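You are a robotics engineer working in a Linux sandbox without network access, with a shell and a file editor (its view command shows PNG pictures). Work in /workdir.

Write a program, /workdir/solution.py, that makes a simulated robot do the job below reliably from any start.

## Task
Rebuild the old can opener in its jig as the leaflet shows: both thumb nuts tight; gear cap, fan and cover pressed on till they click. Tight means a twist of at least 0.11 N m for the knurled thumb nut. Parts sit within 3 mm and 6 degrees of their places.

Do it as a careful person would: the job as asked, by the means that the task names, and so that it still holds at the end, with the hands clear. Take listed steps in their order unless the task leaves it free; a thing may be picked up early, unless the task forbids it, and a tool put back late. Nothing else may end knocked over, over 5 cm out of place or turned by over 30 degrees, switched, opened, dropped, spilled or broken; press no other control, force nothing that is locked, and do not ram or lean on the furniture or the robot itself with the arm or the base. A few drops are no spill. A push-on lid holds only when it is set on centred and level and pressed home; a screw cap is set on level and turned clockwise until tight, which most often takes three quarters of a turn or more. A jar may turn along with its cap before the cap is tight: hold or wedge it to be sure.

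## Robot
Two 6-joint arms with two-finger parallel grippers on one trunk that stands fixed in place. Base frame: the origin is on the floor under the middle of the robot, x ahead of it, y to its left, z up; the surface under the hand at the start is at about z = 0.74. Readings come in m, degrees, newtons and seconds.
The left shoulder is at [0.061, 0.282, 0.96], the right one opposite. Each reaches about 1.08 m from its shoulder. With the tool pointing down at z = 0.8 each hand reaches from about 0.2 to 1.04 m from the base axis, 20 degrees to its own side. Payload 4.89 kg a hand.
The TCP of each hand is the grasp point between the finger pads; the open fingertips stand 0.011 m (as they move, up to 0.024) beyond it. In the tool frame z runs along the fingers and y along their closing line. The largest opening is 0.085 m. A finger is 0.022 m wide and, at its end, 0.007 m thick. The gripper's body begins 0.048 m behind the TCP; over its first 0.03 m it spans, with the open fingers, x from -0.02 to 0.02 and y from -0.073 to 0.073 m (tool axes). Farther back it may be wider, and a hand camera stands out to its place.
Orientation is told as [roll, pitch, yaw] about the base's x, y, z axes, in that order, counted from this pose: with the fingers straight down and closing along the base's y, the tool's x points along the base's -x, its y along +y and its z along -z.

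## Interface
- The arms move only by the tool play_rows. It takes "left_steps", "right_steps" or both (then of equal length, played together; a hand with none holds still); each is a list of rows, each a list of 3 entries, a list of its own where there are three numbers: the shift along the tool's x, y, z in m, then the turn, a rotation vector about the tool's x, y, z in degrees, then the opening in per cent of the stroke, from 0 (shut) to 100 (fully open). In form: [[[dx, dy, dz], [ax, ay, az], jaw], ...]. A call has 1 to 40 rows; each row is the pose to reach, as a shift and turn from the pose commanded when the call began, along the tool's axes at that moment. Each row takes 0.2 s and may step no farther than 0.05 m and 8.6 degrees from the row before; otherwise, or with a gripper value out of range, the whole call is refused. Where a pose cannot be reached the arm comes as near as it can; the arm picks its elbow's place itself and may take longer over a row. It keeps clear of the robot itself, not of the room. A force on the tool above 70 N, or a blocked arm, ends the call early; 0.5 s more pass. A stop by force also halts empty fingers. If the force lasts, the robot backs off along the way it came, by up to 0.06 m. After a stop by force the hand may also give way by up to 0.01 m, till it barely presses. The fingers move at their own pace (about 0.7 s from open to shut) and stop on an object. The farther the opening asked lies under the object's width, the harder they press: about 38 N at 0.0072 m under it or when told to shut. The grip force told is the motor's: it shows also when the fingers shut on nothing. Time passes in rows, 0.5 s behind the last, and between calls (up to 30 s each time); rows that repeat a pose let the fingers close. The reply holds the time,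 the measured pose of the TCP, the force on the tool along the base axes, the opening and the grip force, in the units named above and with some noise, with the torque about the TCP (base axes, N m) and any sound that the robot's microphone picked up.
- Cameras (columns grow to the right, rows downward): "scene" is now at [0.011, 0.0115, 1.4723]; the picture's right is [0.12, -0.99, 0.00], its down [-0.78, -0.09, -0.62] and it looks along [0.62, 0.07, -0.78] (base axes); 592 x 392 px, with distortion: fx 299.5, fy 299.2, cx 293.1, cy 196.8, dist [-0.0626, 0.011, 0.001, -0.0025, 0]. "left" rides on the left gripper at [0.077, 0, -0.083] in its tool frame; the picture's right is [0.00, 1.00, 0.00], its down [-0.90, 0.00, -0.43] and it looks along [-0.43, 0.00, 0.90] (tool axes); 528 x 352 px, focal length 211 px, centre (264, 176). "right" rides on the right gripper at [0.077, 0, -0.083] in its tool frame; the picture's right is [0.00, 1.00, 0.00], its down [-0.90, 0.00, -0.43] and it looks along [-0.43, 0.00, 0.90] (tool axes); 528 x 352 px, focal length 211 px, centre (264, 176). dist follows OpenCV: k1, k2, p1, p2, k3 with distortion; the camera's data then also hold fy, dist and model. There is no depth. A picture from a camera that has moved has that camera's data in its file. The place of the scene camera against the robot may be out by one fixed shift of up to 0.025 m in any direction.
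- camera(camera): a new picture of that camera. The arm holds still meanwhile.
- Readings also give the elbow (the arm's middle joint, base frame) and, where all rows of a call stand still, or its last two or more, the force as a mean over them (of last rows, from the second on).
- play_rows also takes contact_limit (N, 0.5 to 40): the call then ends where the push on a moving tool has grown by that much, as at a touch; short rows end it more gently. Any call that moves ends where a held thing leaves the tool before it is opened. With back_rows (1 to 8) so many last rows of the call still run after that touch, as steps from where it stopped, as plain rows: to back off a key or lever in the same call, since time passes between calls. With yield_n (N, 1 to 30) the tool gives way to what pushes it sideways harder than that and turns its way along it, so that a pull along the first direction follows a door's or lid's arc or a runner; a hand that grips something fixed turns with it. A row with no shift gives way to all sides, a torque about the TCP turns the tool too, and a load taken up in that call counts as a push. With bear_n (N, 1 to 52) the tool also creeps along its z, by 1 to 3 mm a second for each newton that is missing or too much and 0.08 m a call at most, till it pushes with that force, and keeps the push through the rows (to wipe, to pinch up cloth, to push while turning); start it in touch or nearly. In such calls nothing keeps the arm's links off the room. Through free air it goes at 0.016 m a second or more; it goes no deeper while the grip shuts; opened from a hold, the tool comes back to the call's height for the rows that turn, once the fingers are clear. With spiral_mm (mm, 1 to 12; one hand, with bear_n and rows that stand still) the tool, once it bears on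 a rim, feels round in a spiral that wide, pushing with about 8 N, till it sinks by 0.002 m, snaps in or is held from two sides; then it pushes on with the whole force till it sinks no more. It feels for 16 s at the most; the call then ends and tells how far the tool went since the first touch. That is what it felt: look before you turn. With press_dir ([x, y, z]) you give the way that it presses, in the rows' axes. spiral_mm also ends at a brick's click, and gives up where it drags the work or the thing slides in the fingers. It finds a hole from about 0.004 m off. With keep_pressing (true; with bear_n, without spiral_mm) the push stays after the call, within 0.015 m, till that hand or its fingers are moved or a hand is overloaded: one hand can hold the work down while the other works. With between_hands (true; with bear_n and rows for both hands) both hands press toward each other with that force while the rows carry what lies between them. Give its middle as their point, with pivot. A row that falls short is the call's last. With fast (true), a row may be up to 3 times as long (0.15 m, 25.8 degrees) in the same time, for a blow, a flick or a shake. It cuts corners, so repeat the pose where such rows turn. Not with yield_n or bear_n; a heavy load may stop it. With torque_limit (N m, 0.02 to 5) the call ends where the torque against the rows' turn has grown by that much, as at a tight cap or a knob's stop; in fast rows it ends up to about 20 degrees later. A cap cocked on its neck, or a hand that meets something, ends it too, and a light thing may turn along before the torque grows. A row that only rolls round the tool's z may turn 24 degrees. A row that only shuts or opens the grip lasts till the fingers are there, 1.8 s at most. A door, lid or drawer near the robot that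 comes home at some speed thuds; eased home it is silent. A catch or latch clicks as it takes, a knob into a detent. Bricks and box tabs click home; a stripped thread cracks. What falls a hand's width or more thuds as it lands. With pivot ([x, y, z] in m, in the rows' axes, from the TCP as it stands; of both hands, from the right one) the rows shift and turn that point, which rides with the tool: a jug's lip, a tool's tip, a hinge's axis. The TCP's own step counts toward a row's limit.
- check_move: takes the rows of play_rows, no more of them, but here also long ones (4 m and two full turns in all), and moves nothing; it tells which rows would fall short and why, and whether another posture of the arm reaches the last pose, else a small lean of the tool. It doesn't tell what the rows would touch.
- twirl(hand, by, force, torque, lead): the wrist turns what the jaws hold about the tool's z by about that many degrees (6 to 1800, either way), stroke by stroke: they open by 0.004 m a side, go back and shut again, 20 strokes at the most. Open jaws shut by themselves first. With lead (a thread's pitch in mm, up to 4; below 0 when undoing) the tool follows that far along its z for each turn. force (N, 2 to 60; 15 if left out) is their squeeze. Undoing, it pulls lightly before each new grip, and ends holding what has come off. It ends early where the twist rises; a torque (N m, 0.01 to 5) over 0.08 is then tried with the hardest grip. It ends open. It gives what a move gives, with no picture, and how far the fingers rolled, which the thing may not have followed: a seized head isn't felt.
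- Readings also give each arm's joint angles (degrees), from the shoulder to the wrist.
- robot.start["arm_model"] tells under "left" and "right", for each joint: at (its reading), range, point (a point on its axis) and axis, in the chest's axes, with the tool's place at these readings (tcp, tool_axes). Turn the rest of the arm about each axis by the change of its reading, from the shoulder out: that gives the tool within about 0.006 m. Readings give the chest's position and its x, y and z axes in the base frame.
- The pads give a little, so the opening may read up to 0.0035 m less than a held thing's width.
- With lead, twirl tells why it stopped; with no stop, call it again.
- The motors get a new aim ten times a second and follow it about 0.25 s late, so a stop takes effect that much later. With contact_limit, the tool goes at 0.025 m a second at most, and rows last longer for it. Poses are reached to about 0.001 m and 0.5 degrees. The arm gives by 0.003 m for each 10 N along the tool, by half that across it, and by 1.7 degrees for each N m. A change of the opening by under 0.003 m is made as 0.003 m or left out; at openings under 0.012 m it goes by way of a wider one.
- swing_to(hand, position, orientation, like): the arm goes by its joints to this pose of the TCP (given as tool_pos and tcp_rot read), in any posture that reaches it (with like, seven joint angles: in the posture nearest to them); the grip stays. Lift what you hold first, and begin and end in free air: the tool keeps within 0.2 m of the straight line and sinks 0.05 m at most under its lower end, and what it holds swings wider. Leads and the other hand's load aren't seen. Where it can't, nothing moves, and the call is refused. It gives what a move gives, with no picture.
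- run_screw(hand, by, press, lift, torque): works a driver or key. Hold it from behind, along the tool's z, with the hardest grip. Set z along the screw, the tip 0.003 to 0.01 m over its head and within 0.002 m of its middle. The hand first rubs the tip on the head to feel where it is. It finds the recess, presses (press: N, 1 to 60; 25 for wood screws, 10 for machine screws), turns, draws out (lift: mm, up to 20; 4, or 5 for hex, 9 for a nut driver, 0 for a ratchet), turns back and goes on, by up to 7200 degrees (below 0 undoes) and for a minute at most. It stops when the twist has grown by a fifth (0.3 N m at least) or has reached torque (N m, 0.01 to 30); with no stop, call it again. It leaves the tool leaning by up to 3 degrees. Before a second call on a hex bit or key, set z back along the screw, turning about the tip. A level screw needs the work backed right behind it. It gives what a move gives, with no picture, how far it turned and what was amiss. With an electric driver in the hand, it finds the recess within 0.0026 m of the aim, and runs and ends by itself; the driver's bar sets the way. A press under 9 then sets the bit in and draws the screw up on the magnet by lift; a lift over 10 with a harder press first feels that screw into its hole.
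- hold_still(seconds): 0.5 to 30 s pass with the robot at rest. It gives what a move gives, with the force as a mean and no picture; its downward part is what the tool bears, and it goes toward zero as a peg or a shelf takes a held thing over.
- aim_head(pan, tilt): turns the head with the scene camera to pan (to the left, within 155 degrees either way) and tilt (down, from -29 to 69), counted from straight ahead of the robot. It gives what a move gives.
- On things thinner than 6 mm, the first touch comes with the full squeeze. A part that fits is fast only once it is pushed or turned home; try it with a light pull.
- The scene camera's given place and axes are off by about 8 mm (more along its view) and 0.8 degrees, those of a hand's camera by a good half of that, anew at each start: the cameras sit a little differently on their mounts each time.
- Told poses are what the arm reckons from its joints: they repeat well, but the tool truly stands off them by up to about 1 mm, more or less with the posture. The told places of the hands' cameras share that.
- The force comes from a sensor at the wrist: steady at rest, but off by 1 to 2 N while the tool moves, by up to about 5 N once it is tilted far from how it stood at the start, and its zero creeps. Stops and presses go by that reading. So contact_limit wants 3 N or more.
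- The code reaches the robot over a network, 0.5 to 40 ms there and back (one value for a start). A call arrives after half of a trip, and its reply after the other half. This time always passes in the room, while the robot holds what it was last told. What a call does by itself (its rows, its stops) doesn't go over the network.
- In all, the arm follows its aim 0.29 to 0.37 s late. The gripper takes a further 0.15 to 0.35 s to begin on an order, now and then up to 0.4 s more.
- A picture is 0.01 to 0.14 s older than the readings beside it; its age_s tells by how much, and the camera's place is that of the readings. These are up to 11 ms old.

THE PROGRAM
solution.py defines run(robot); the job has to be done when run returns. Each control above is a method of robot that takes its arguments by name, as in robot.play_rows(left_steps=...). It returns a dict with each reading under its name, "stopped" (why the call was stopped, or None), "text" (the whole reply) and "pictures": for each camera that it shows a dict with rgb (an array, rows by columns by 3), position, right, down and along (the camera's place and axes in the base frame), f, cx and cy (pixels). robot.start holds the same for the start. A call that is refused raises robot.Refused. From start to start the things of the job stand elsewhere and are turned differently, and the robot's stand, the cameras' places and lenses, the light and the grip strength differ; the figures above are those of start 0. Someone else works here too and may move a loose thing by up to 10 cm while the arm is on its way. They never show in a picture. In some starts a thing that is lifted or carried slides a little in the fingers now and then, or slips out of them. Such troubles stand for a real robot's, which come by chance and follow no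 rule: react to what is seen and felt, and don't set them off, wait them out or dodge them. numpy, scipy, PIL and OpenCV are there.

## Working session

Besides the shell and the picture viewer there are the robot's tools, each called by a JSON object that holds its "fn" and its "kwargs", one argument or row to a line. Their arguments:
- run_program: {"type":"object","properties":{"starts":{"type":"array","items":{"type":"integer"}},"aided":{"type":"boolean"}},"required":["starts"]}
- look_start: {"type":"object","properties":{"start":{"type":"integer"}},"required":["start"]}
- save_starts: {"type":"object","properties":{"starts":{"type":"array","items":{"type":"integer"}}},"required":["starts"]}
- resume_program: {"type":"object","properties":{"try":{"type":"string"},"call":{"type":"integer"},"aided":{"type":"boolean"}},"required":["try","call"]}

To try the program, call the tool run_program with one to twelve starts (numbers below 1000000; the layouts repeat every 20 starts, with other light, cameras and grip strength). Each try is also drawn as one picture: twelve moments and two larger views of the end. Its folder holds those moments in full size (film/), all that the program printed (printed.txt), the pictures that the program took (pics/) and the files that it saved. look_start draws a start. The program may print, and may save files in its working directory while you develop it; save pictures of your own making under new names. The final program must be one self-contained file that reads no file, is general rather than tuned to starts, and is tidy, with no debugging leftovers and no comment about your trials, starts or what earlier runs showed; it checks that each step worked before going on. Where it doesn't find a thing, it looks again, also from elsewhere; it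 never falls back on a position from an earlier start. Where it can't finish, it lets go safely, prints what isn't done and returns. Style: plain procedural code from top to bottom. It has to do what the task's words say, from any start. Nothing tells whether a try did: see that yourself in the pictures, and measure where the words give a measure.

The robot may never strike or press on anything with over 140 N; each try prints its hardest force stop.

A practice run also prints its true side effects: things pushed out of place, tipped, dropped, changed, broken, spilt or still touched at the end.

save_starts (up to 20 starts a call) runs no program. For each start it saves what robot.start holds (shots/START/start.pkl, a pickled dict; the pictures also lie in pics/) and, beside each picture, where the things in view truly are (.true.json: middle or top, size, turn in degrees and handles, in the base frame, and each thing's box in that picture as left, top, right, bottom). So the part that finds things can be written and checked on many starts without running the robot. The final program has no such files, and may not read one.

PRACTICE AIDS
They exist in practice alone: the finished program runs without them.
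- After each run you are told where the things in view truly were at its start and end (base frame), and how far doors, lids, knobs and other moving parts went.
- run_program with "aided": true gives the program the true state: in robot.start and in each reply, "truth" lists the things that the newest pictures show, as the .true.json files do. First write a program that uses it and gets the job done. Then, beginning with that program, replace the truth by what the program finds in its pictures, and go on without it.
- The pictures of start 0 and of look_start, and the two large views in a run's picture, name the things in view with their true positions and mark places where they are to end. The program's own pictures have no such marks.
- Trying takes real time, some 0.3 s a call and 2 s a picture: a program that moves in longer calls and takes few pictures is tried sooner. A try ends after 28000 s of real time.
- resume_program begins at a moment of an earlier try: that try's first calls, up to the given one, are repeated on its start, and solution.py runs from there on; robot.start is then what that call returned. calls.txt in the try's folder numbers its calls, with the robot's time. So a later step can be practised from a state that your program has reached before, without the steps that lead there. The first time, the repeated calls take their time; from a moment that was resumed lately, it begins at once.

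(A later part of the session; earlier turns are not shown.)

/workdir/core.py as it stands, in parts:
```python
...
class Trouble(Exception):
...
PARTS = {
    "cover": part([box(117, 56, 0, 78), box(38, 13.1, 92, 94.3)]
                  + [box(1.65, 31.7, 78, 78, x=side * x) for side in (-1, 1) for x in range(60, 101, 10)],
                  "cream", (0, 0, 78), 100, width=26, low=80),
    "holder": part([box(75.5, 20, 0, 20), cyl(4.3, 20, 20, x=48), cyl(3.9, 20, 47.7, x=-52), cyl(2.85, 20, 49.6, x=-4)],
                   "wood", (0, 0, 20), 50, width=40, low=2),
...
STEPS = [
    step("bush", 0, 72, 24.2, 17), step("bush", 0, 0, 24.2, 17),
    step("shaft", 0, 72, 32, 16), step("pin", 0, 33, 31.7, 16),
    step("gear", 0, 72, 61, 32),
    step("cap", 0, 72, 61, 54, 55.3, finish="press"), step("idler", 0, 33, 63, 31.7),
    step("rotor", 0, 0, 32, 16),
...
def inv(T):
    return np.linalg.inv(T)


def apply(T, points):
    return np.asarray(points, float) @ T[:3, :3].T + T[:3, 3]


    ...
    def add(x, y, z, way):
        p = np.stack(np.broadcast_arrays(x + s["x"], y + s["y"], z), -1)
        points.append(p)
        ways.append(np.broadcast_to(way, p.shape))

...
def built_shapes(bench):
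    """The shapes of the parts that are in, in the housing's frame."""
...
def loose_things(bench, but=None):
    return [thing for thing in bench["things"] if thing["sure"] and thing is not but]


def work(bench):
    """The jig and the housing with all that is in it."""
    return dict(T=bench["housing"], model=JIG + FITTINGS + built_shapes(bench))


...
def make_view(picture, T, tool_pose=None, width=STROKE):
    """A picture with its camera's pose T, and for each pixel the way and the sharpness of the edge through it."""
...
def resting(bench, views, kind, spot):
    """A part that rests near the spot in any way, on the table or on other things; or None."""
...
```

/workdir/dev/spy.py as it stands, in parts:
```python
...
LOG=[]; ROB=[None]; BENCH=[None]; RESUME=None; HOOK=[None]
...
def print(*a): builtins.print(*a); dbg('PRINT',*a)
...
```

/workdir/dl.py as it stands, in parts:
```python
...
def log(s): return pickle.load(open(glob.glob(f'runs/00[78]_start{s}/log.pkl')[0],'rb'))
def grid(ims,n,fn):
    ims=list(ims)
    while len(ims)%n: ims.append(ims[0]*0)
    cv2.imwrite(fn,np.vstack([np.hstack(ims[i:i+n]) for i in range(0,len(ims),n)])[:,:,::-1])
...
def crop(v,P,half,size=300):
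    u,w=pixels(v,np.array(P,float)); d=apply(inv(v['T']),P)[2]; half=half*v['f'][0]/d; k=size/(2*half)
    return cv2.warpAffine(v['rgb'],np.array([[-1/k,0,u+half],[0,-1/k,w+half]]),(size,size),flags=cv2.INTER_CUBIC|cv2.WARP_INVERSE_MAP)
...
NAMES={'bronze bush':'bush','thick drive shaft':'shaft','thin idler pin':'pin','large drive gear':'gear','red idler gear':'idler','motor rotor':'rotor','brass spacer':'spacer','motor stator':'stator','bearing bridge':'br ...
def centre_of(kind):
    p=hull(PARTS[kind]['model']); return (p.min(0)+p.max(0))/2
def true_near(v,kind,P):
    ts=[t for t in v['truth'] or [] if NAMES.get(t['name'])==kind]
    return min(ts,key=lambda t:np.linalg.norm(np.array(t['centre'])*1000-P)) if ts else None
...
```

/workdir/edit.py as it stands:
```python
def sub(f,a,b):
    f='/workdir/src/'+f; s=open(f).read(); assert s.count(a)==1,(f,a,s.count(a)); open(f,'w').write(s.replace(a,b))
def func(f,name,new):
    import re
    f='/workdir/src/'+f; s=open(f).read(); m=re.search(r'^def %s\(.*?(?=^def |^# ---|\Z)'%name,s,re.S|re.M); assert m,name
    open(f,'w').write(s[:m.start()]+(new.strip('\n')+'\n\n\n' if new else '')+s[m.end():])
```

{"fn": "run_program", "kwargs": {
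  "starts": [7,19,8,16],
  "aided": true
}}

```text
start 7: the program ran to its end; ended at 2612 s after 1249 calls; force stops 3, the hardest at 74 N; side effects: none; picture: runs/020_start7/film.png
truly, at the start (base frame, m): bronze bush middle [0.84, 0.172, 0.747], turned -118.0 degrees; bronze bush middle [0.663, 0.171, 0.747], turned 38.0 degrees; thick drive shaft middle [0.766, 0.319, 0.766], turned -93.0 degrees; thin idler pin middle [0.764, 0.272, 0.767], turned -93.0 degrees; large drive gear middle [0.915, 0.092, 0.749], turned -95.0 degrees; red idler gear middle [0.681, 0.423, 0.753], turned 46.0 degrees; motor rotor middle [0.845, -0.009, 0.785], turned 88.0 degrees; brass spacer middle [0.536, -0.248, 0.75], turned -24.0 degrees; brass spacer middle [0.593, 0.008, 0.75], turned -113.0 degrees; motor stator middle [0.631, -0.164, 0.755], turned 82.0 degrees; bearing bridge middle [0.784, -0.29, 0.744], turned -145.0 degrees; micro switch block middle [0.898, -0.084, 0.751], turned -116.0 degrees; iron foot weight middle [0.592, 0.101, 0.756], turned 55.0 degrees; gear retaining cap middle [0.633, 0.027, 0.745], turned 31.0 degrees; knurled thumb nut middle [0.796, -0.215, 0.745], turned 15.0 degrees; knurled thumb nut middle [0.903, -0.349, 0.745], turned -161.0 degrees
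truly, at the end (base frame, m): bronze bush middle [0.759, 0.0, 0.764], turned 110.0 degrees; large drive gear middle [0.759, 0.071, 0.781], turned -95.0 degrees; red idler gear middle [0.759, 0.032, 0.784], turned 38.0 degrees; motor rotor middle [0.854, -0.088, 0.753], turned 13.0 degrees; brass spacer middle [0.598, -0.281, 0.75], turned -13.0 degrees; brass spacer middle [0.578, 0.072, 0.746], turned -168.0 degrees; motor stator middle [0.529, -0.041, 0.755], turned 0.0 degrees; bearing bridge middle [0.64, -0.201, 0.744], turned 45.0 degrees; micro switch block middle [0.512, -0.201, 0.751], turned -180.0 degrees; iron foot weight middle [0.599, 0.199, 0.756], turned 0.0 degrees; gear retaining cap middle [0.759, 0.071, 0.799], turned 31.0 degrees; knurled thumb nut middle [0.519, -0.321, 0.745], turned 163.0 degrees; knurled thumb nut middle [0.68, -0.321, 0.745], turned -175.0 degrees; blue cooling fan middle [0.469, -0.225, 0.759], turned -140.0 degrees; can opener cover middle [0.511, 0.351, 0.787], turned 45.0 degrees; knurled bonnet nut middle [0.7, -0.495, 0.748], turned -90.0 degrees
arting over, as test drop.
Starting over, as test drop.
Starting over, as test drop.
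Starting over, as test drop.
Starting over, as test drop.
Starting over, as there is no room to take the rotor.
Starting over, as there is no room to take the rotor.
Starting over, as there is no room to take the rotor.
Starting over, as there is no room to take the rotor.
Starting over, as there is no room to take the rotor.
Starting over, as there is no room to take the rotor.
Starting over, as there is no room to take the rotor.
Starting over, as there is no room to take the rotor.
Starting over, as there is no room to take the rotor.
Starting over, as there is no room to take the rotor.
Starting over, as there is no room to take the rotor.
Starting over, as there is no room to take the rotor.
Starting over, as there is no room to take the rotor.
Starting over, as test drop.
Starting over, as test drop.
Starting over, as there is no room to take the spacer.
Starting over, as there is no room to take the spacer.
Starting over, as there is no room to take the spacer.
Starting over, as there is no room to take the spacer.
Starting over, as there is no room to take the spacer.
Starting over, as there is no room to take the spacer.
Starting over, as there is no room to take the spacer.
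Starting over, as there is no room to take the spacer.
Starting over, as there is no room to take the spacer.
Starting over, as there is no room to take the spacer.
Starting over, as there is no room to take the spacer.
Starting over, as there is no room to take the spacer.
Starting over, as there is no room to take the spacer.
Starting over, as test drop.
Starting over, as test drop.
Starting over, as test drop.
Starting over, as test drop.
Starting over, as test drop.
The fan is not to be found.
Starting over, as test drop.
Starting over, as the right arm was stopped in row 3 (right hand): the force on the tool passed its limit at 74 N (the readings are from after the stop); the commanded pose is now the measured one.
Starting over, as the right arm was stopped in row 3 (right hand): the force on the tool passed its limit at 70 N (the readings are from after the stop); the commanded pose is now the measured one.
Starting over, as the right arm was stopped in row 17 (right hand): the force on the tool passed its limit at 70 N (the readings are from after the stop); the commanded pose is now the measured one.
Starting over, as test drop.
Starting over, as test drop.
The can opener is rebuilt.

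start 19: the program ran to its end; ended at 2470 s after 1247 calls; force stops 4, the hardest at 70 N; side effects: none; picture: runs/020_start19/film.png
truly, at the start (base frame, m): bronze bush middle [0.808, 0.242, 0.747], turned 113.0 degrees; bronze bush middle [0.539, 0.028, 0.747], turned 102.0 degrees; thick drive shaft middle [0.695, 0.303, 0.766], turned -76.0 degrees; thin idler pin middle [0.707, 0.256, 0.767], turned -76.0 degrees; large drive gear middle [0.718, 0.439, 0.749], turned 170.0 degrees; red idler gear middle [0.521, 0.11, 0.753], turned 46.0 degrees; motor rotor middle [0.747, 0.074, 0.782], turned -55.0 degrees; brass spacer middle [0.755, -0.24, 0.75], turned -70.0 degrees; brass spacer middle [0.854, 0.032, 0.75], turned 110.0 degrees; motor stator middle [0.509, -0.124, 0.755], turned -1.0 degrees; bearing bridge middle [0.738, -0.289, 0.744], turned 63.0 degrees; micro switch block middle [0.696, -0.222, 0.751], turned -173.0 degrees; iron foot weight middle [0.841, -0.14, 0.756], turned -17.0 degrees; gear retaining cap middle [0.478, 0.217, 0.745], turned -179.0 degrees; knurled thumb nut middle [0.614, -0.223, 0.745], turned 68.0 degrees; knurled thumb nut middle [0.542, -0.195, 0.745], turned -56.0 degrees
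truly, at the end (base frame, m): bronze bush middle [0.66, -0.001, 0.764], turned 118.0 degrees; thick drive shaft middle [0.66, 0.072, 0.778], turned 158.0 degrees; thin idler pin middle [0.66, 0.032, 0.779], turned -59.0 degrees; large drive gear middle [0.66, 0.072, 0.781], turned 144.0 degrees; red idler gear middle [0.501, 0.2, 0.753], turned 44.0 degrees; motor rotor middle [0.421, 0.12, 0.782], turned -60.0 degrees; brass spacer middle [0.46, -0.239, 0.75], turned -105.0 degrees; motor stator middle [0.429, -0.119, 0.755], turned 0.0 degrees; bearing bridge middle [0.539, -0.32, 0.744], turned -180.0 degrees; micro switch block middle [0.651, -0.241, 0.751], turned -179.0 degrees; iron foot weight middle [0.738, -0.281, 0.756], turned 0.0 degrees; gear retaining cap middle [0.462, 0.2, 0.745], turned -164.0 degrees; knurled thumb nut middle [0.538, -0.2, 0.745], turned 83.0 degrees; knurled thumb nut middle [0.418, -0.319, 0.745], turned 111.0 degrees; can opener cover middle [0.5, 0.319, 0.787], turned 0.0 degrees; knurled bonnet nut middle [0.6, -0.495, 0.748], turned -90.0 degrees
 the fingers.
Starting over, as test drop.
Starting over, as test drop.
Starting over, as test drop.
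Starting over, as test drop.
Starting over, as test drop.
Starting over, as the cap does not click.
Starting over, as the cap does not click.
Starting over, as the cap does not click.
Starting over, as the left arm was stopped in row 20 (left hand): the force on the tool passed its limit at 70 N (the readings are from after the stop); the commanded pose is now the measured one.
Starting over, as the cap does not click.
Starting over, as the left arm was stopped in row 20 (left hand): the force on the tool passed its limit at 70 N (the readings are from after the stop); the commanded pose is now the measured one.
Starting over, as the cap does not click.
Starting over, as the left arm was stopped in row 20 (left hand): the force on the tool passed its limit at 70 N (the readings are from after the stop); the commanded pose is now the measured one.
Starting over, as the cap does not click.
Starting over, as the left arm was stopped in row 20 (left hand): the force on the tool passed its limit at 70 N (the readings are from after the stop); the commanded pose is now the measured one.
Starting over, as the cap does not click.
Starting over, as the cap does not click.
Starting over, as the cap does not click.
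Starting over, as test drop.
Starting over, as test drop.
Starting over, as test drop.
Starting over, as test drop.
Starting over, as there is no room to take the spacer.
Starting over, as there is no room to take the spacer.
Starting over, as there is no room to take the spacer.
Starting over, as there is no room to take the spacer.
Starting over, as there is no room to take the spacer.
Starting over, as there is no room to take the spacer.
Starting over, as there is no room to take the spacer.
Starting over, as there is no room to take the spacer.
Starting over, as there is no room to take the spacer.
Starting over, as there is no room to take the spacer.
Starting over, as there is no room to take the spacer.
Starting over, as there is no room to take the spacer.
Starting over, as there is no room to take the spacer.
Starting over, as test drop.
Starting over, as test drop.
Starting over, as test drop.
Starting over, as test drop.
Starting over, as test drop.
Starting over, as test drop.
Starting over, as the weight slipped out of the fingers.
Starting over, as the weight slipped out of the fingers.
Starting over, as test drop.
The can opener is rebuilt.

start 8: the program ran to its end; ended at 1580 s after 820 calls; force stops 0; side effects: none; picture: runs/020_start8/film.png
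truly, at the start (base frame, m): bronze bush middle [0.818, 0.036, 0.747], turned 174.0 degrees; bronze bush middle [0.551, 0.212, 0.747], turned -36.0 degrees; thick drive shaft middle [0.652, 0.314, 0.766], turned -90.0 degrees; thin idler pin middle [0.652, 0.266, 0.767], turned -90.0 degrees; large drive gear middle [0.729, 0.216, 0.749], turned 107.0 degrees; red idler gear middle [0.523, 0.361, 0.753], turned -176.0 degrees; motor rotor middle [0.665, 0.426, 0.782], turned 171.0 degrees; brass spacer middle [0.566, -0.155, 0.75], turned -33.0 degrees; brass spacer middle [0.65, -0.238, 0.75], turned -34.0 degrees; motor stator middle [0.611, -0.387, 0.755], turned 114.0 degrees; bearing bridge middle [0.838, -0.261, 0.744], turned -179.0 degrees; micro switch block middle [0.685, -0.44, 0.751], turned 170.0 degrees; iron foot weight middle [0.791, -0.106, 0.756], turned -41.0 degrees; gear retaining cap middle [0.848, 0.336, 0.745], turned 80.0 degrees; knurled thumb nut middle [0.538, -0.233, 0.745], turned -79.0 degrees; knurled thumb nut middle [0.658, -0.279, 0.745], turned 153.0 degrees
truly, at the end (base frame, m): can opener cover middle [0.659, -0.001, 0.818], turned 90.0 degrees; shaft holder middle [0.652, 0.262, 0.75], turned -90.0 degrees; knurled bonnet nut middle [0.6, -0.495, 0.748], turned -90.0 degrees; blue cartridge middle [0.6, -0.565, 0.774], turned -90.0 degrees; knurled bonnet nut middle [0.67, -0.495, 0.748], turned -90.0 degrees; domed spout nut middle [0.751, -0.46, 0.753], turned -91.0 degrees; red cartridge middle [0.6, -0.62, 0.774], turned -90.0 degrees; cartridge holder middle [0.6, -0.62, 0.746], turned -90.0 degrees; acrylic knob middle [0.745, -0.53, 0.756], turned -90.0 degrees; rubber valve seat middle [0.68, -0.615, 0.746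], turned -90.0 degrees
Starting over, as test drop.
Starting over, as test drop.
Starting over, as test drop.
Starting over, as test drop.
Starting over, as test drop.
Starting over, as test drop.
Starting over, as test drop.
Starting over, as test drop.
Starting over, as test drop.
Starting over, as test drop.
Starting over, as test drop.
Starting over, as test drop.
Starting over, as test drop.
Starting over, as test drop.
Starting over, as test drop.
Starting over, as test drop.
Starting over, as test drop.
Starting over, as test drop.
The can opener is rebuilt.

start 16: the program ran to its end; ended at 3197 s after 1597 calls; force stops 0; side effects: none; picture: runs/020_start16/film.png
truly, at the start (base frame, m): bronze bush middle [0.533, 0.236, 0.747], turned -68.0 degrees; bronze bush middle [0.47, 0.395, 0.747], turned 168.0 degrees; thick drive shaft middle [0.633, 0.353, 0.766], turned -89.0 degrees; large drive gear middle [0.356, 0.15, 0.749], turned -99.0 degrees; red idler gear middle [0.544, 0.331, 0.753], turned -33.0 degrees; motor rotor middle [0.769, 0.014, 0.782], turned 122.0 degrees; brass spacer middle [0.615, -0.15, 0.75], turned 130.0 degrees; brass spacer middle [0.589, -0.247, 0.75], turned 148.0 degrees; motor stator middle [0.418, -0.173, 0.755], turned -171.0 degrees; bearing bridge middle [0.513, -0.266, 0.744], turned -101.0 degrees; micro switch block middle [0.655, -0.26, 0.751], turned -61.0 degrees; iron foot weight middle [0.543, -0.151, 0.756], turned -174.0 degrees; gear retaining cap middle [0.437, 0.068, 0.745], turned 80.0 degrees; knurled thumb nut middle [0.738, -0.137, 0.745], turned -75.0 degrees; knurled thumb nut middle [0.481, 0.044, 0.745], turned -1.0 degrees; blue cooling fan middle [0.737, -0.25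, 0.746], turned -30.0 degrees
truly, at the end (base frame, m): bronze bush middle [0.609, 0.05, 0.764], turned -87.0 degrees; bronze bush middle [0.61, 0.122, 0.764], turned 155.0 degrees; thick drive shaft middle [0.618, 0.347, 0.764], turned -75.0 degrees; large drive gear middle [0.37, 0.17, 0.749], turned -107.0 degrees; red idler gear middle [0.371, 0.33, 0.753], turned -35.0 degrees; motor rotor middle [0.409, -0.03, 0.782], turned 125.0 degrees; brass spacer middle [0.491, 0.329, 0.75], turned -174.0 degrees; brass spacer middle [0.349, -0.31, 0.75], turned -121.0 degrees; motor stator middle [0.4, -0.15, 0.755], turned 180.0 degrees; bearing bridge middle [0.45, -0.311, 0.744], turned -180.0 degrees; micro switch block middle [0.656, -0.27, 0.751], turned -1.0 degrees; iron foot weight middle [0.529, -0.19, 0.756], turned -179.0 degrees; gear retaining cap middle [0.392, 0.308, 0.745], turned 76.0 degrees; knurled thumb nut middle [0.57, -0.311, 0.745], turned -30.0 degrees; knurled thumb nut middle [0.37, 0.051, 0.745], turned -3.0 degrees; blue cooling fan middle [0.73, -0.191, 0.746], turned -46.0 degrees
Starting over, as test drop.
Starting over, as test drop.
Starting over, as test drop.
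Starting over, as the shaft is not where it was.
The shaft is not to be found.
Starting over, as test drop.
Starting over, as test drop.
Starting over, as test drop.
Starting over, as the cap slipped out of the fingers.
Starting over, as test drop.
Starting over, as test drop.
Starting over, as test drop.
Starting over, as the spacer slipped out of the fingers.
Starting over, as test drop.
Starting over, as the fingers met something beside the spacer.
Starting over, as the fingers met something beside the spacer.
Starting over, as the fingers met something beside the spacer.
Starting over, as the fingers met something beside the spacer.
Starting over, as the fingers met something beside the spacer.
Starting over, as the fingers met something beside the spacer.
Starting over, as the fingers met something beside the spacer.
Starting over, as the fingers met something beside the spacer.
Starting over, as the fingers met something beside the spacer.
Starting over, as the fingers met something beside the spacer.
Starting over, as the fingers met something beside the spacer.
Starting over, as the fingers met something beside the spacer.
Starting over, as test drop.
Starting over, as the bridge slipped out of the fingers.
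Starting over, as the nut is not where it was.
Starting over, as test drop.
Starting over, as test drop.
Starting over, as test drop.
Starting over, as test drop.
Starting over, as test drop.
Starting over, as test drop.
The can opener is rebuilt.
```

```bash
cd /workdir
cat > brief.sh <<'EOF'
# brief.sh run from to width
awk -v a=$2 -v b=$3 '{n=substr($1,2)+0} n>=a && n<=b' runs/$1/out.txt | grep -v "PRINT\|search True\|is_home True" | sed 's/cpu[0-9]*$//; s/  */ /g; s/\[ /[/g; s/\.0\([],]\)/\1/g; s/\. / /g; s/ held \[[^]]*\]//; s/\(\.[0-9]\)[0-9]\([] ]\)/\1\2/g' | cut -c1-${4:-170}
EOF
sh brief.sh 020_start16 50 420
```

```text
#51 t71 calibrate [609.8 49.5 740 ] yaw -0.0 res 0.1 g0.7 
#51 t71 take_stock unsure [] 
#51 t71 === step 0 bush
#57 t111 pick bush left at [-140.4 345.2 0 ] yaw -0 lean 0 w 17.5 p0.8 p0.8 
#61 t117 DROP bush h 42 lean 0
#67 t129 inspect bush spot [-141 345 13.] -> [-140 345 8.] tilt 0 TRUE [([-77, 186, 7], 0), ([-140, 345, 7], 0)] 
#73 t140 pick bush left at [-140.2 344.8 0 ] yaw 0 lean 0 w 17.9 p0.8 p0.8 
#77 t151 insert foot [0.4 71.9 16.8] w 17.9 H [609.9 49.8 ] -0.0 m0.7 s16.9[0.3 -0.7 1.8] 
#81 t157 === step 1 bush
#87 t167 pick bush left at [-76.4 185.9 0 ] yaw -0 lean 0 w 17.5 p0.8 p0.8 
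#91 t173 DROP bush h 35 lean 0
#98 t188 inspect bush spot [-77 186 13.] -> [-77 186 8.] tilt 0 TRUE [([-77, 186, 7], 0), ([-0, 72, 24], 0)] 
#104 t199 pick bush left at [-76.7 186.0 -0 ] yaw 5 lean 0 w 17.9 p0.8 p0.8 
#110 t211 insert foot [-0.2 -0.1 17.1] w 17.9 H [609.5 49.5] -0.0 m0.7 s22.9[1.3 -0.3 -0.2] s17.2[0 -0.3 1.2] 
#114 t217 === step 2 shaft
#120 t228 pick shaft left at [23.6 303.5 4 ] yaw 1 lean 0 w 8.2 p0.7 p0.6 
#124 t235 DROP shaft h 66 lean -15
#130 t248 inspect shaft spot [24 303 25.] -> None TRUE [([8, 297, 24], 90)] 
#152 t279 inspect shaft spot [9 297 22.] -> None TRUE [([8, 297, 24], 90)] 
#159 t296 inspect shaft spot [-228 -144 78.] -> None TRUE [([8, 297, 24], 90)] 
#166 t312 inspect shaft spot [27 303 22.] -> None TRUE [([8, 297, 24], 90)] 
#173 t328 inspect shaft spot [-216 -186 44.] -> None TRUE [([8, 297, 24], 90)] 
#195 t360 inspect shaft spot [-174 -234 22.] -> None TRUE [([8, 297, 24], 90)] 
#201 t375 inspect shaft spot [291 -393 78.] -> None TRUE [([8, 297, 24], 90)] 
#207 t389 inspect shaft spot [93 -438 32.] -> None TRUE [([8, 297, 24], 90)] 
#213 t407 inspect shaft spot [315 -402 58.] -> None TRUE [([8, 297, 24], 90)] 
#236 t441 inspect shaft spot [-78 3 5.] -> None TRUE [([8, 297, 24], 90)] 
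#242 t456 inspect shaft spot [78 6 13.] -> None TRUE [] 
#249 t474 inspect shaft spot [225 -12 58.] -> None TRUE [([8, 297, 24], 90)] 
#256 t497 inspect shaft spot [18 300 22.] -> None TRUE [([8, 297, 24], 90)] 
#279 t532 inspect shaft spot [84 -0 5.] -> [74 -7 28.] tilt 0 TRUE [([8, 297, 24], 90)] 
#283 t539 pick TROUBLE the shaft is not where it was p0.4 p0.34
#290 t554 inspect shaft spot [74 -7 31.] -> None TRUE [([8, 297, 24], 90)] 
#312 t585 inspect shaft spot [-174 -234 22.] -> None TRUE [([8, 297, 24], 90)] 
#318 t600 inspect shaft spot [315 -402 58.] -> None TRUE [([8, 297, 24], 90)] 
#324 t615 inspect shaft spot [333 -408 44.] -> None TRUE [([8, 297, 24], 90)] 
#330 t630 inspect shaft spot [291 -393 78.] -> None TRUE [([8, 297, 24], 90)] 
#353 t665 inspect shaft spot [9 297 22.] -> None TRUE [([8, 297, 24], 90)] 
#359 t679 inspect shaft spot [27 303 22.] -> None TRUE [([8, 297, 24], 90)] 
#366 t695 inspect shaft spot [-237 -168 58.] -> None TRUE [([8, 297, 24], 90)] 
#373 t711 inspect shaft spot [330 459 58.] -> None TRUE [] 
#396 t746 inspect shaft spot [81 -6 13.] -> None TRUE [] 
#403 t762 inspect shaft spot [-87 -0 5.] -> None TRUE [([8, 297, 24], 90)] 
#410 t779 inspect shaft spot [-210 -255 22.] -> None TRUE [([8, 297, 24], 90)] 
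#416 t794 inspect shaft spot [-186 -213 58.] -> None TRUE [([8, 297, 24], 90)] 
```

```bash
cd /workdir; cat > rs.py <<'EOF'
from dl import *
def cases(dirs):
    for d in dirs:
        L=pickle.load(open(f'runs/{d}/log.pkl','rb')); last=None
        for i,v in enumerate(L):
            if 'rest' not in v: continue
            r=v['rest']; k=r['kind']; ts=[true_near(w,k,r['spot']) for w in L[i-2:i+1]]; ts=[t for t in ts if t]
            t=min(ts,key=lambda t:np.linalg.norm(np.array(t['centre'])*1000-r['spot'])) if ts else None
            yield d,v['n'],r,t,L[i-2:i+1]
def setup(r,W):
    b=dict(housing=W[-1]['H'],things=r['things'],done=STEPS[:W[-1]['step']])
    while len(built_shapes(b))>len(r['built']): b['done']=b['done'][:-1]
    for t in b['things']:
        if t['kind'] in PARTS and t['kind']!='holder': t['model']=PARTS[t['kind']]['model']
    scr=[work(b)]+loose_things(b)
    return b,[{**v,**{k:x for k,x in make_view(dict(rgb=v['rgb'],f=1,cx=0,cy=0),v['T']).items() if k in('image','edges')},'screens':scr} for v in W]
def judge(k,res,t,spot):
    dist=np.linalg.norm((np.array(t['centre'])*1000-spot)[:2]) if t else 999
    if not res: return ('MISS' if dist<25 else 'far' if dist<70 else 'neg'),dist,None
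    if not t: return 'FALSE',dist,None
    c=apply(res['T'],centre_of(k)); e=np.linalg.norm(c-np.array(t['centre'])*1000); tilt=math.degrees(math.acos(np.clip(res['T'][2,2],-1,1)))
    dt=abs(tilt-t['tilt']); dt=min(dt,abs(180-tilt-t['tilt'])) if PARTS[k]['two_ended'] else dt
    return ('ok' if e<3 and dt<6 else 'FALSE' if e>25 else 'WRONG'),dist,(round(float(e),1),round(tilt),t['tilt'])
if __name__=='__main__':
    from collections import Counter
    C=Counter(); seen=set()
    for d,n,r,t,W in cases(sys.argv[1:]):
        j=judge(r['kind'],r['result'],t,r['spot']); key=(d,r['kind'],j[0],t and tuple(np.round(np.array(t['centre'])*200)))
        if key in seen: continue
        seen.add(key); C[j[0]]+=1
        if j[0]=='ok' and t['tilt']>5: C[r['kind']+str(t['tilt'])]+=1
        if j[0] not in('ok','neg'): print(d,n,r['kind'],j[0],'dist %.0f'%j[1],j[2],t and (t['tilt'],t['foot_top_z']))
    print(C)
EOF
python3 rs.py 020_start{7,8,16,19}; sh brief.sh 020_start19 50 2000 | grep -A12 "=== step [2345] " | grep -v "=== step [0-9][0-9]" | head -60
```

```text
020_start7 99 bush far dist 44 None (180, [0.74, 0.755])
020_start7 138 bush WRONG dist 5 (1.9, 71, 90) (90, [0.738, 0.76])
020_start7 192 shaft far dist 65 None (90, [0.738, 0.75])
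020_start7 630 spacer far dist 66 None (90, [0.739, 0.753])
020_start7 898 fan far dist 49 None (180, [0.74, 0.752])
020_start7 937 fan MISS dist 2 None (94, [0.732, 0.786])
020_start7 1089 fan far dist 56 None (94, [0.732, 0.786])
020_start7 1232 cover WRONG dist 0 (9.4, 0, 0) (0, [0.74, 0.835])
020_start8 98 bush MISS dist 23 None (90, [0.736, 0.762])
020_start8 155 bush WRONG dist 6 (2.8, 70, 90) (90, [0.738, 0.76])
020_start8 443 spacer far dist 28 None (90, [0.738, 0.754])
020_start8 503 spacer FALSE dist 999 None None
020_start8 535 stator far dist 38 None (0, [0.74, 0.769])
020_start16 130 shaft MISS dist 17 None (90, [0.759, 0.769])
020_start16 279 shaft FALSE dist 307 (311.3, 0, 90) (90, [0.759, 0.769])
020_start16 475 pin far dist 65 None (90, [0.739, 0.747])
020_start16 572 cap far dist 33 None (180, [0.74, 0.75])
020_start16 723 cap far dist 53 None (180, [0.74, 0.75])
020_start16 922 spacer far dist 42 None (180, [0.74, 0.76])
020_start16 975 spacer MISS dist 17 None (90, [0.738, 0.754])
020_start16 1230 stator far dist 40 None (0, [0.74, 0.77])
020_start16 1312 nut far dist 54 None (0, [0.74, 0.75])
020_start16 1350 nut far dist 29 None (180, [0.74, 0.75])
020_start19 67 bush far dist 44 None (180, [0.74, 0.755])
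020_start19 102 bush far dist 56 None (65, [0.735, 0.761])
020_start19 379 cap far dist 26 None (0, [0.74, 0.75])
020_start19 679 idler WRONG dist 32 (1.1, 8, 0) (0, [0.74, 0.766])
020_start19 824 spacer far dist 27 None (90, [0.738, 0.754])
020_start19 997 nut MISS dist 24 None (180, [0.74, 0.75])
020_start19 1212 cover WRONG dist 0 (10.1, 0, 0) (0, [0.74, 0.835])
Counter({'ok': 108, 'far': 18, 'neg': 8, 'spacer90': 8, 'cap180': 6, 'WRONG': 5, 'MISS': 5, 'shaft90': 4, 'nut180': 3, 'switch90': 3, 'cap90': 3, 'bush180': 2, 'pin90': 2, 'bridge180': 2, 'nut90': 2, 'bush90': 2, 'FALSE': 2, 'spacer180': 2, 'pin180': 1, 'rotor90': 1, 'fan180': 1, 'switch180': 1, 'bush65': 1, 'shaft180': 1})
#191 t344 === step 2 shaft
#197 t355 pick shaft left at [38.0 302.6 4 ] yaw 4 lean -0 w 8.0 p0.6 p0.6 
#201 t362 DROP shaft h 95 lean 16
#207 t375 inspect shaft spot [38 303 25.] -> None TRUE [([139, 387, 4], 90)] 
#229 t405 inspect shaft spot [132 396 5.] -> [139 387 4.] tilt 90 TRUE [([139, 387, 4], 90)] 
#235 t416 pick shaft left at [152.8 369.6 3.9 ] yaw -48 lean 0 w 8.0 p0.7 p0.7 
#239 t429 put_down [-99.0 219.7 4 ] up -0.0 s4.0[0.9 -0.5 1.1] 
#246 t444 inspect shaft spot [-81 238 4.] -> [-82 236 4.] tilt 90 TRUE [([-83, 236, 4], 90)] 
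#252 t454 pick shaft left at [-99.3 219.7 3.9 ] yaw 46 lean 55 w 8.0 p0.7 p0.7 
#256 t467 put_down [-100.6 239.9 -0.2] up 1.0 s-0.2[1 0.2 0.8] 
#263 t482 inspect shaft spot [-101 240 25.] -> [-100 239 22.] tilt 0 TRUE [([-101, 240, 22], 180)] 
#269 t494 pick shaft left at [-100.8 239.3 0 ] yaw 0 lean 0 w 8.0 p0.7 p0.7 
#273 t505 insert foot [0.0 71.8 15.8 ] w 8.0 H [659.1 -0.3] 0.1 m0.7 s15.8[0.8 0 0.5] 
#277 t510 === step 3 pin
#283 t521 pick pin left at [48.7 256.7 4 ] yaw 4 lean -0 w 6.1 p0.6 p0.6 
#287 t527 DROP pin h 54 lean 0
#293 t540 inspect pin spot [49 257 25.] -> [49 256 27.] tilt 0 TRUE [([48, 256, 27], 0)] 
#299 t551 pick pin left at [48.7 256.8 4.0] yaw 0 lean 0 w 6.1 p0.6 p0.6 
#306 t565 insert foot [-0.3 32.7 16.5] w 6.1 H [659.1 -0.7 ] 0.2 m0.7 s16.6[0.8 -0.2 0.4] 
#310 t570 === step 4 gear
#316 t581 pick gear left at [59.9 439.4 0 ] yaw 30 lean -12 w 15.6 p0.8 p0.7 
#323 t597 put_down [-74.1 240.3 0.1] up 1.0 s0.1[1.2 0.6 -0.1] 
#330 t612 inspect gear spot [-74 240 9.] -> [-74 240 9.] tilt 0 TRUE [([-74, 240, 9], 0)] 
#336 t624 pick gear left at [-74.3 240.1 0 ] yaw -3 lean 0 w 15.6 p0.8 p0.7 
#340 t630 DROP gear h 67 lean 0
#346 t642 inspect gear spot [-74 240 9.] -> [-75 239 9.] tilt 0 TRUE [([-74, 240, 9], 0)] 
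#352 t654 pick gear left at [-74.3 239.5 -0 ] yaw -1 lean -0 w 15.6 p0.8 p0.7 
#358 t667 insert foot [0.4 72.3 32.0] w 15.6 H [659.0 -0.8] 0.1 m0.7 s32.0[0.6 0.1 0.7] 
#362 t673 === step 5 cap
#368 t682 pick cap left at [-180.2 218.1 0 ] yaw 0 lean 0 w 16.0 p0.6 p0.6 
#372 t689 DROP cap h 31 lean -14
#379 t703 inspect cap spot [-180 218 8.] -> None TRUE [([-154, 217, 5], 0)] 
#401 t734 inspect cap spot [-153 219 5.] -> [-154 217 5.] tilt 0 TRUE [([-154, 217, 5], 0)] 
#407 t744 pick cap left at [-154.2 216.7 0 ] yaw -2 lean -0 w 16.0 p0.6 p0.6 
#411 t754 insert foot [-0.2 72.1 53.5] w 16.0 H [659.3 -0.9] 0.2 m0.7 s53.6 
#417 t764 press TROUBLE the cap does not click 
#422 t777 put_down [-199.8 199.3 -2.3 ] up 1.0 s-2.3[1.2 -0.1 0.6] 
#429 t791 inspect cap spot [-200 199 6.] -> [-200 198 5.] tilt 0 TRUE [([-201, 200, 5], 0)] 
#435 t802 pick cap left at [-199.5 198.4 0 ] yaw -2 lean 0 w 16.0 p0.6 p0.6 
#439 t812 insert foot [-0.4 72.0 53.5] w 16.0 H [659.0 -0.9] 0.1 m0.7 s53.6 
#445 t822 press TROUBLE the cap does not click 
```

```bash
cd /workdir; cat > t10.py <<'EOF'
from dl import *
for d in ('020_start7','020_start8','020_start19','020_start16'):
    L=pickle.load(open(f'runs/{d}/log.pkl','rb')); H=L[-1]['H']; out={}
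    for v in L:
        for t in v['truth'] or []:
            p=apply(inv(H),np.array(t['centre'])*1000)
            if abs(p[0])<45 and abs(p[1])<110 and t['name'] in NAMES: out[NAMES[t['name']],round(p[0]/30),round(p[1]/36)]=t['tilt']
    print(d,[(k[0],x) for k,x in out.items() if x>3])
ims=[]
for d in ('020_start7','020_start8','020_start19'):
    L=pickle.load(open(f'runs/{d}/log.pkl','rb')); n=0
    for v in L:
        t=true_near(v,'shaft',np.zeros(3))
        if t and t['tilt']==90 and v['tag']=='pick' and v['step']==2:
            P=np.array(t['centre'])*1000
            if np.linalg.norm(P-v['T'][:3,3])<190 and n<3: ims.append(crop(v,P,32,400)); n+=1; print(d,v['n'],t['yaw'],t['size'])
grid(ims,3,'v/a.png')
EOF
python3 t10.py
```

```text
020_start7 [('pin', 180)]
020_start8 [('spacer', 180)]
020_start19 [('shaft', 178)]
020_start16 []
020_start7 218 104.0 [0.008, 0.008, 0.044]
020_start7 235 90.0 [0.008, 0.008, 0.044]
020_start19 233 -137.0 [0.008, 0.008, 0.044]
020_start19 250 136.0 [0.008, 0.008, 0.044]
```

View /workdir/v/a.png

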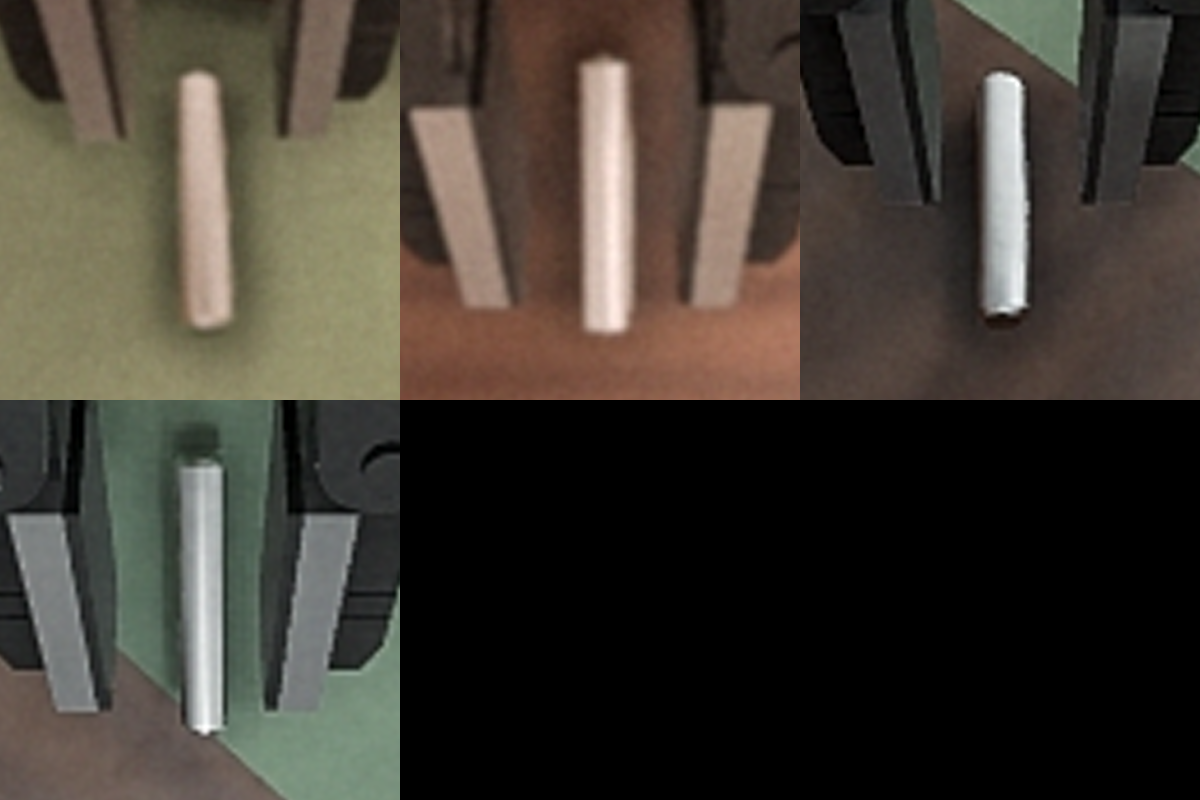

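```bash
cd /workdir; for s in 7 8 16 19; do grep -A4 "left the tool" runs/020_start$s/out.txt | grep -v PRINT | sed 's/cpu[0-9]*$//; s/  */ /g; s/stopped in//; s/the held thing left the tool//' | cut -c1-170 | grep "STOP\|inspect\|TROUBLE"; done; echo; sh brief.sh 020_start7 400 470 | head -8;  sh brief.sh 020_start7 615 680 | head -8; sh brief.sh 020_start7 885 1249 | cut -c1-150 | grep -v "None TRUE" | head -50
```

```text
#717 t1416 STOP play  row 26 (left hand): ; the commanded pose is now the measured one
#717 t1416 put_down TROUBLE the cap slipped out of the fingers 
#723 t1428 inspect cap spot [-213. 267. 8.] -> None TRUE [([-187.0, 220.0, 5.0], 180)] 
#916 t1855 STOP play  row 28 (left hand): ; the commanded pose is now the measured one
#916 t1855 put_down TROUBLE the spacer slipped out of the fingers 
#922 t1867 inspect spacer spot [-103. 237. 16.] -> None TRUE [([-106.0, 194.0, 10.0], 180), ([-20.0, -297.0, 10.0], 0)] 
#1280 t2565 STOP play  row 6 (right hand): ; the commanded pose is now the measured one
#1287 t2582 inspect bridge spot [ -97. -316. 8.] -> [ -97. -316. 4.] tilt 0 TRUE [([-96.0, -316.0, 4.0], 0)] 
#96 t174 STOP play  row 9 (left hand): ; the commanded pose is now the measured one
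#96 t174 put_down TROUBLE the bush slipped out of the fingers 
#102 t186 inspect bush spot [165. 272. 13.] -> None TRUE [([201.0, 315.0, 8.0], 65), ([-121.0, 28.0, 7.0], 0)] 
#1135 t2228 STOP play  row 5 (right hand): ; the commanded pose is now the measured one
#1142 t2244 inspect weight spot [ 182. -137. 28.] -> [ 177. -138. 16.] tilt 0 TRUE [([177.0, -137.0, 16.0], 0)] 
#1151 t2261 STOP play  row 8 (right hand): ; the commanded pose is now the measured one
#1151 t2261 put_down TROUBLE the weight slipped out of the fingers 
#1157 t2272 inspect weight spot [ 89. -255. 28.] -> None TRUE [([114.0, -183.0, 16.0], 0)] 

#400 t763 inspect cap spot [-125 28 8.] -> [-122 25 5.] tilt 0 TRUE [([-122, 25, 5], 0)] 
#406 t774 pick cap left at [-121.5 25.3 0 ] yaw 2 lean 0 w 16.0 p0.5 p0.6 
#411 t784 insert foot [-0.1 71.7 55.2] w 16.0 H [758.8 -1.0] 0.1 m0.7 s55.3[0.9 0.4 1.4] 
#412 t786 HEARD snap
#412 t786 press foot [0.2 71.7 53.7] F [0.3 -0.4 9.9] 
#416 t792 === step 6 idler
#422 t803 pick idler left at [-77.5 423.6 0 ] yaw 10 lean -12 w 14.7 p0.8 p0.7 
#426 t815 put_down [-154.1 239.5 0.0] up 1.0 s0.1[0.4 0.1 1.1] 
#620 t1380 pick spacer left at [-165.9 8.7 0 ] yaw -0 lean 0 w 12.0 p0.7 p0.8 
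#624 t1386 DROP spacer h 73 lean 0
#630 t1399 inspect spacer spot [-166 9 16.] -> None TRUE [([-161, -280, 10], 0), ([-181, 73, 6], 90)] 
#652 t1429 inspect spacer spot [-180 75 13.] -> [-181 73 6.] tilt 90 TRUE [([-161, -280, 10], 0), ([-181, 73, 6], 90)] 
#652 t1429 pick TROUBLE there is no room to take the spacer 
#658 t1442 inspect spacer spot [-183 79 6.] -> [-181 73 6.] tilt 90 TRUE [([-161, -280, 10], 0), ([-181, 73, 6], 90)] 
#658 t1442 pick TROUBLE there is no room to take the spacer 
#664 t1456 inspect spacer spot [-183 79 6.] -> [-181 73 6.] tilt 90 TRUE [([-161, -280, 10], 0), ([-181, 73, 6], 90)] 
#888 t1922 pick fan right at [-251.7 -187.2 0 ] yaw 0 lean 0 w 36.3 p0.8 p0.8 
#892 t1929 DROP fan h 56 lean -5
#920 t1971 inspect fan spot [-294 -165 13.] -> [-297 -166 6.] tilt 180 TRUE [([-296, -165, 6], 180)] 
#926 t1982 pick fan right at [-297.5 -165.4 12 ] yaw -4 lean -35 w 38.0 p0.9 p0.8 
#930 t1995 put_down [-240.0 -213.5 20.0] up -0.0 s20.1[0.4 3.5 1.1] 
#1101 t2309 search False 
#1101 t2309 FAILED fan
#1101 t2309 === step 15 switch
#1108 t2322 pick switch right at [139.5 -82.3 0 ] yaw 64 lean 0 w 27.9 p0.7 p0.8 
#1112 t2328 DROP switch h 65 lean 0
#1118 t2342 inspect switch spot [136 -88 16.] -> [139 -82 11.] tilt 0 TRUE [([139, -83, 11], 0)] 
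#1124 t2351 pick switch right at [139.3 -82.1 0 ] yaw 68 lean -0 w 27.9 p0.7 p0.8 
#1129 t2361 STOP play stopped in row 3 (right hand): the force on the tool passed its limit at 74 N (the readings are from after the stop); the comman
#1129 t2361 put_down TROUBLE the right arm was stopped in row 3 (right hand): the force on the tool passed its limit at 74 N (the readings are from af
#1133 t2369 STOP play stopped in row 3 (right hand): the force on the tool passed its limit at 70 N (the readings are from after the stop); the comman
#1133 t2369 put_down TROUBLE the right arm was stopped in row 3 (right hand): the force on the tool passed its limit at 70 N (the readings are from af
#1134 t2374 STOP play stopped in row 17 (right hand): the force on the tool passed its limit at 70 N (the readings are from after the stop); the comma
#1134 t2374 put_down TROUBLE the right arm was stopped in row 17 (right hand): the force on the tool passed its limit at 70 N (the readings are from a
#1141 t2388 put_down [-233.5 -199.6 0.0] up 1.0 s0.1[0.3 -0.2 1.3] 
#1148 t2403 inspect switch spot [-234 -200 16.] -> [-234 -200 11.] tilt 0 TRUE [([-234, -200, 11], 0)] 
#1154 t2414 pick switch right at [-233.5 -199.5 0 ] yaw 0 lean 0 w 27.9 p0.6 p0.7 
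#1161 t2427 put_down [-246.6 -200.5 0 ] up 1.0 s0.0[1 -0.2 0.9] 
#1161 t2427 === step 16 weight
#1169 t2442 pick weight left at [-166.9 101.8 0 ] yaw 55 lean 0 w 76.0 p0.8 p0.8 
#1173 t2449 DROP weight h 35 lean 0
#1179 t2462 inspect weight spot [-167 102 28.] -> [-167 101 16.] tilt 0 TRUE [([-167, 102, 16], 0)] 
#1185 t2472 pick weight left at [-166.6 101.9 0 ] yaw 53 lean -0 w 76.0 p0.8 p0.8 
#1191 t2485 put_down [-159.2 200.0 0.2 ] up 1.0 s0.2[0.2 0.4 -1.4] 
#1191 t2485 === step 17 cover
#1200 t2502 pick cover left at [258.7 313.1 0 ] yaw 15 lean -24 w 26.0 m0.7 p0.8 p0.9 
#1207 t2520 put_down [-232.1 367.6 0.2] up 1.0 s0.3[0.4 0.2 0.8] 
#1214 t2536 inspect cover spot [-232 368 78.] -> [-232 368 47.] tilt 0 TRUE [([-232, 368, 47], 0)] 
#1222 t2554 pick cover left at [-231.3 368.1 0 ] yaw 45 lean -0 w 25.6 m0.7 p0.9 p0.9 
#1226 t2560 DROP cover h 39 lean 0
#1232 t2574 inspect cover spot [-232 368 78.] -> [-225 375 47.] tilt 0 TRUE [([-231, 368, 47], 0)] 
#1240 t2591 pick cover left at [-224.9 374.6 0 ] yaw 45 lean -0 w 25.6 m0.7 p0.7 p0.7 
#1247 t2606 put_down [-240.6 359.0 0.1 ] up 1.0 s0.1[0 -0.1 -0.9] 
```

```bash
cd /workdir; sh brief.sh 020_start19 470 520 | cut -c1-150; sed -n 1124,1141p runs/020_start7/calls.txt | tr '\n' ';'; sh brief.sh 020_start7 470 490 | tail -4; sh brief.sh 020_start16 960 1030 | cut -c1-150;  sh brief.sh 020_start19 815 850 | cut -c1-150
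```

```text
#475 t884 press TROUBLE the cap does not click 
#476 t888 STOP play stopped in row 20 (left hand): the force on the tool passed its limit at 70 N (the readings are from after the stop); the commande
#476 t888 put_down TROUBLE the left arm was stopped in row 20 (left hand): the force on the tool passed its limit at 70 N (the readings are from after
#480 t899 put_down [-199.6 200.1 -1.9 ] up 1.0 s-1.9[1 -0.1 -0.1] 
#487 t914 inspect cap spot [-200 200 6.] -> [-201 199 5.] tilt 0 TRUE [([-200, 200, 5], 0)] 
#493 t924 pick cap left at [-199.9 199.4 0 ] yaw 0 lean -0 w 15.6 p0.6 p0.6 
#500 t937 insert foot [0.8 71.9 53.8 ] w 15.6 H [659.5 -0.7] -0.1 m0.8 s53.8 
#506 t948 press TROUBLE the cap does not click 
#507 t953 STOP play stopped in row 20 (left hand): the force on the tool passed its limit at 70 N (the readings are from after the stop); the commande
#507 t953 put_down TROUBLE the left arm was stopped in row 20 (left hand): the force on the tool passed its limit at 70 N (the readings are from after
#512 t965 put_down [-200.5 199.8 -1.7] up 1.0 s-1.7[0.6 -0.6 0.7] 
#519 t980 inspect cap spot [-201 200 6.] -> [-198 199 5.] tilt 0 TRUE [([-199, 199, 5], 0)] 
1124 2351.2 s play_rows;1125 2353.8 s play_rows;1126 2353.8 s camera;1127 2358.9 s play_rows;1128 2360.2 s play_rows;1129 2361.2 s play_rows;1130 2365.8 s play_rows;1131 2367.1 s play_rows;1132 2368.3 s play_rows;1133 2369.4 s play_rows;1134 2373.9 s play_rows;1135 2378.7 s play_rows;1136 2379.9 s play_rows;1137 2381.2 s play_rows;1138 2382.4 s play_rows;1139 2385.7 s play_rows;1140 2387.1 s play_rows;1141 2388.4 s play_rows;#470 t909 pick rotor right at [85.9 -7.9 3 ] yaw 0 lean 0 w 8.0 p0.7 p0.7 
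#474 t916 DROP rotor h 67 lean 0
#480 t927 inspect rotor spot [86 -8 55.] -> None TRUE [([99, -86, 13], 90)] 
#965 t1938 pick spacer right at [-20.6 -296.7 0 ] yaw -0 lean 0 w 12.1 p0.8 p0.8 
#969 t1945 DROP spacer h 63 lean 0
#975 t1957 inspect spacer spot [-21 -296 16.] -> None TRUE [([-119, 279, 10], 180), ([-18, -280, 6], 90)] 
#997 t1988 inspect spacer spot [-18 -285 5.] -> [-19 -279 6.] tilt 90 TRUE [([-119, 279, 10], 180), ([-18, -280, 6], 90)] 
#1003 t2001 pick spacer right at [-20.6 -290.3 6 ] yaw -98 lean -35 w 12.1 p0.7 p0.6 
#1008 t2017 put_down [-259.9 -359.8 -1.2] up 1.0 s-1.3[-0.1 -0.6 2 ] 
#1015 t2032 inspect spacer spot [-260 -360 15.] -> [-260 -359 10.] tilt 0 TRUE [([-119, 279, 10], 180), ([-260, -360, 10], 0)] 
#1025 t2048 pick TROUBLE the fingers met something beside the spacer p0.7 p0.79
#817 t1608 DROP spacer h 18 lean -14
#824 t1624 inspect spacer spot [194 33 16.] -> None TRUE [([-199, -239, 10], 180), ([210, 54, 6], 90)] 
#846 t1655 inspect spacer spot [213 57 13.] -> [210 54 6.] tilt 90 TRUE [([-199, -239, 10], 180), ([210, 54, 6], 90)] 
#846 t1655 pick TROUBLE there is no room to take the spacer 
```

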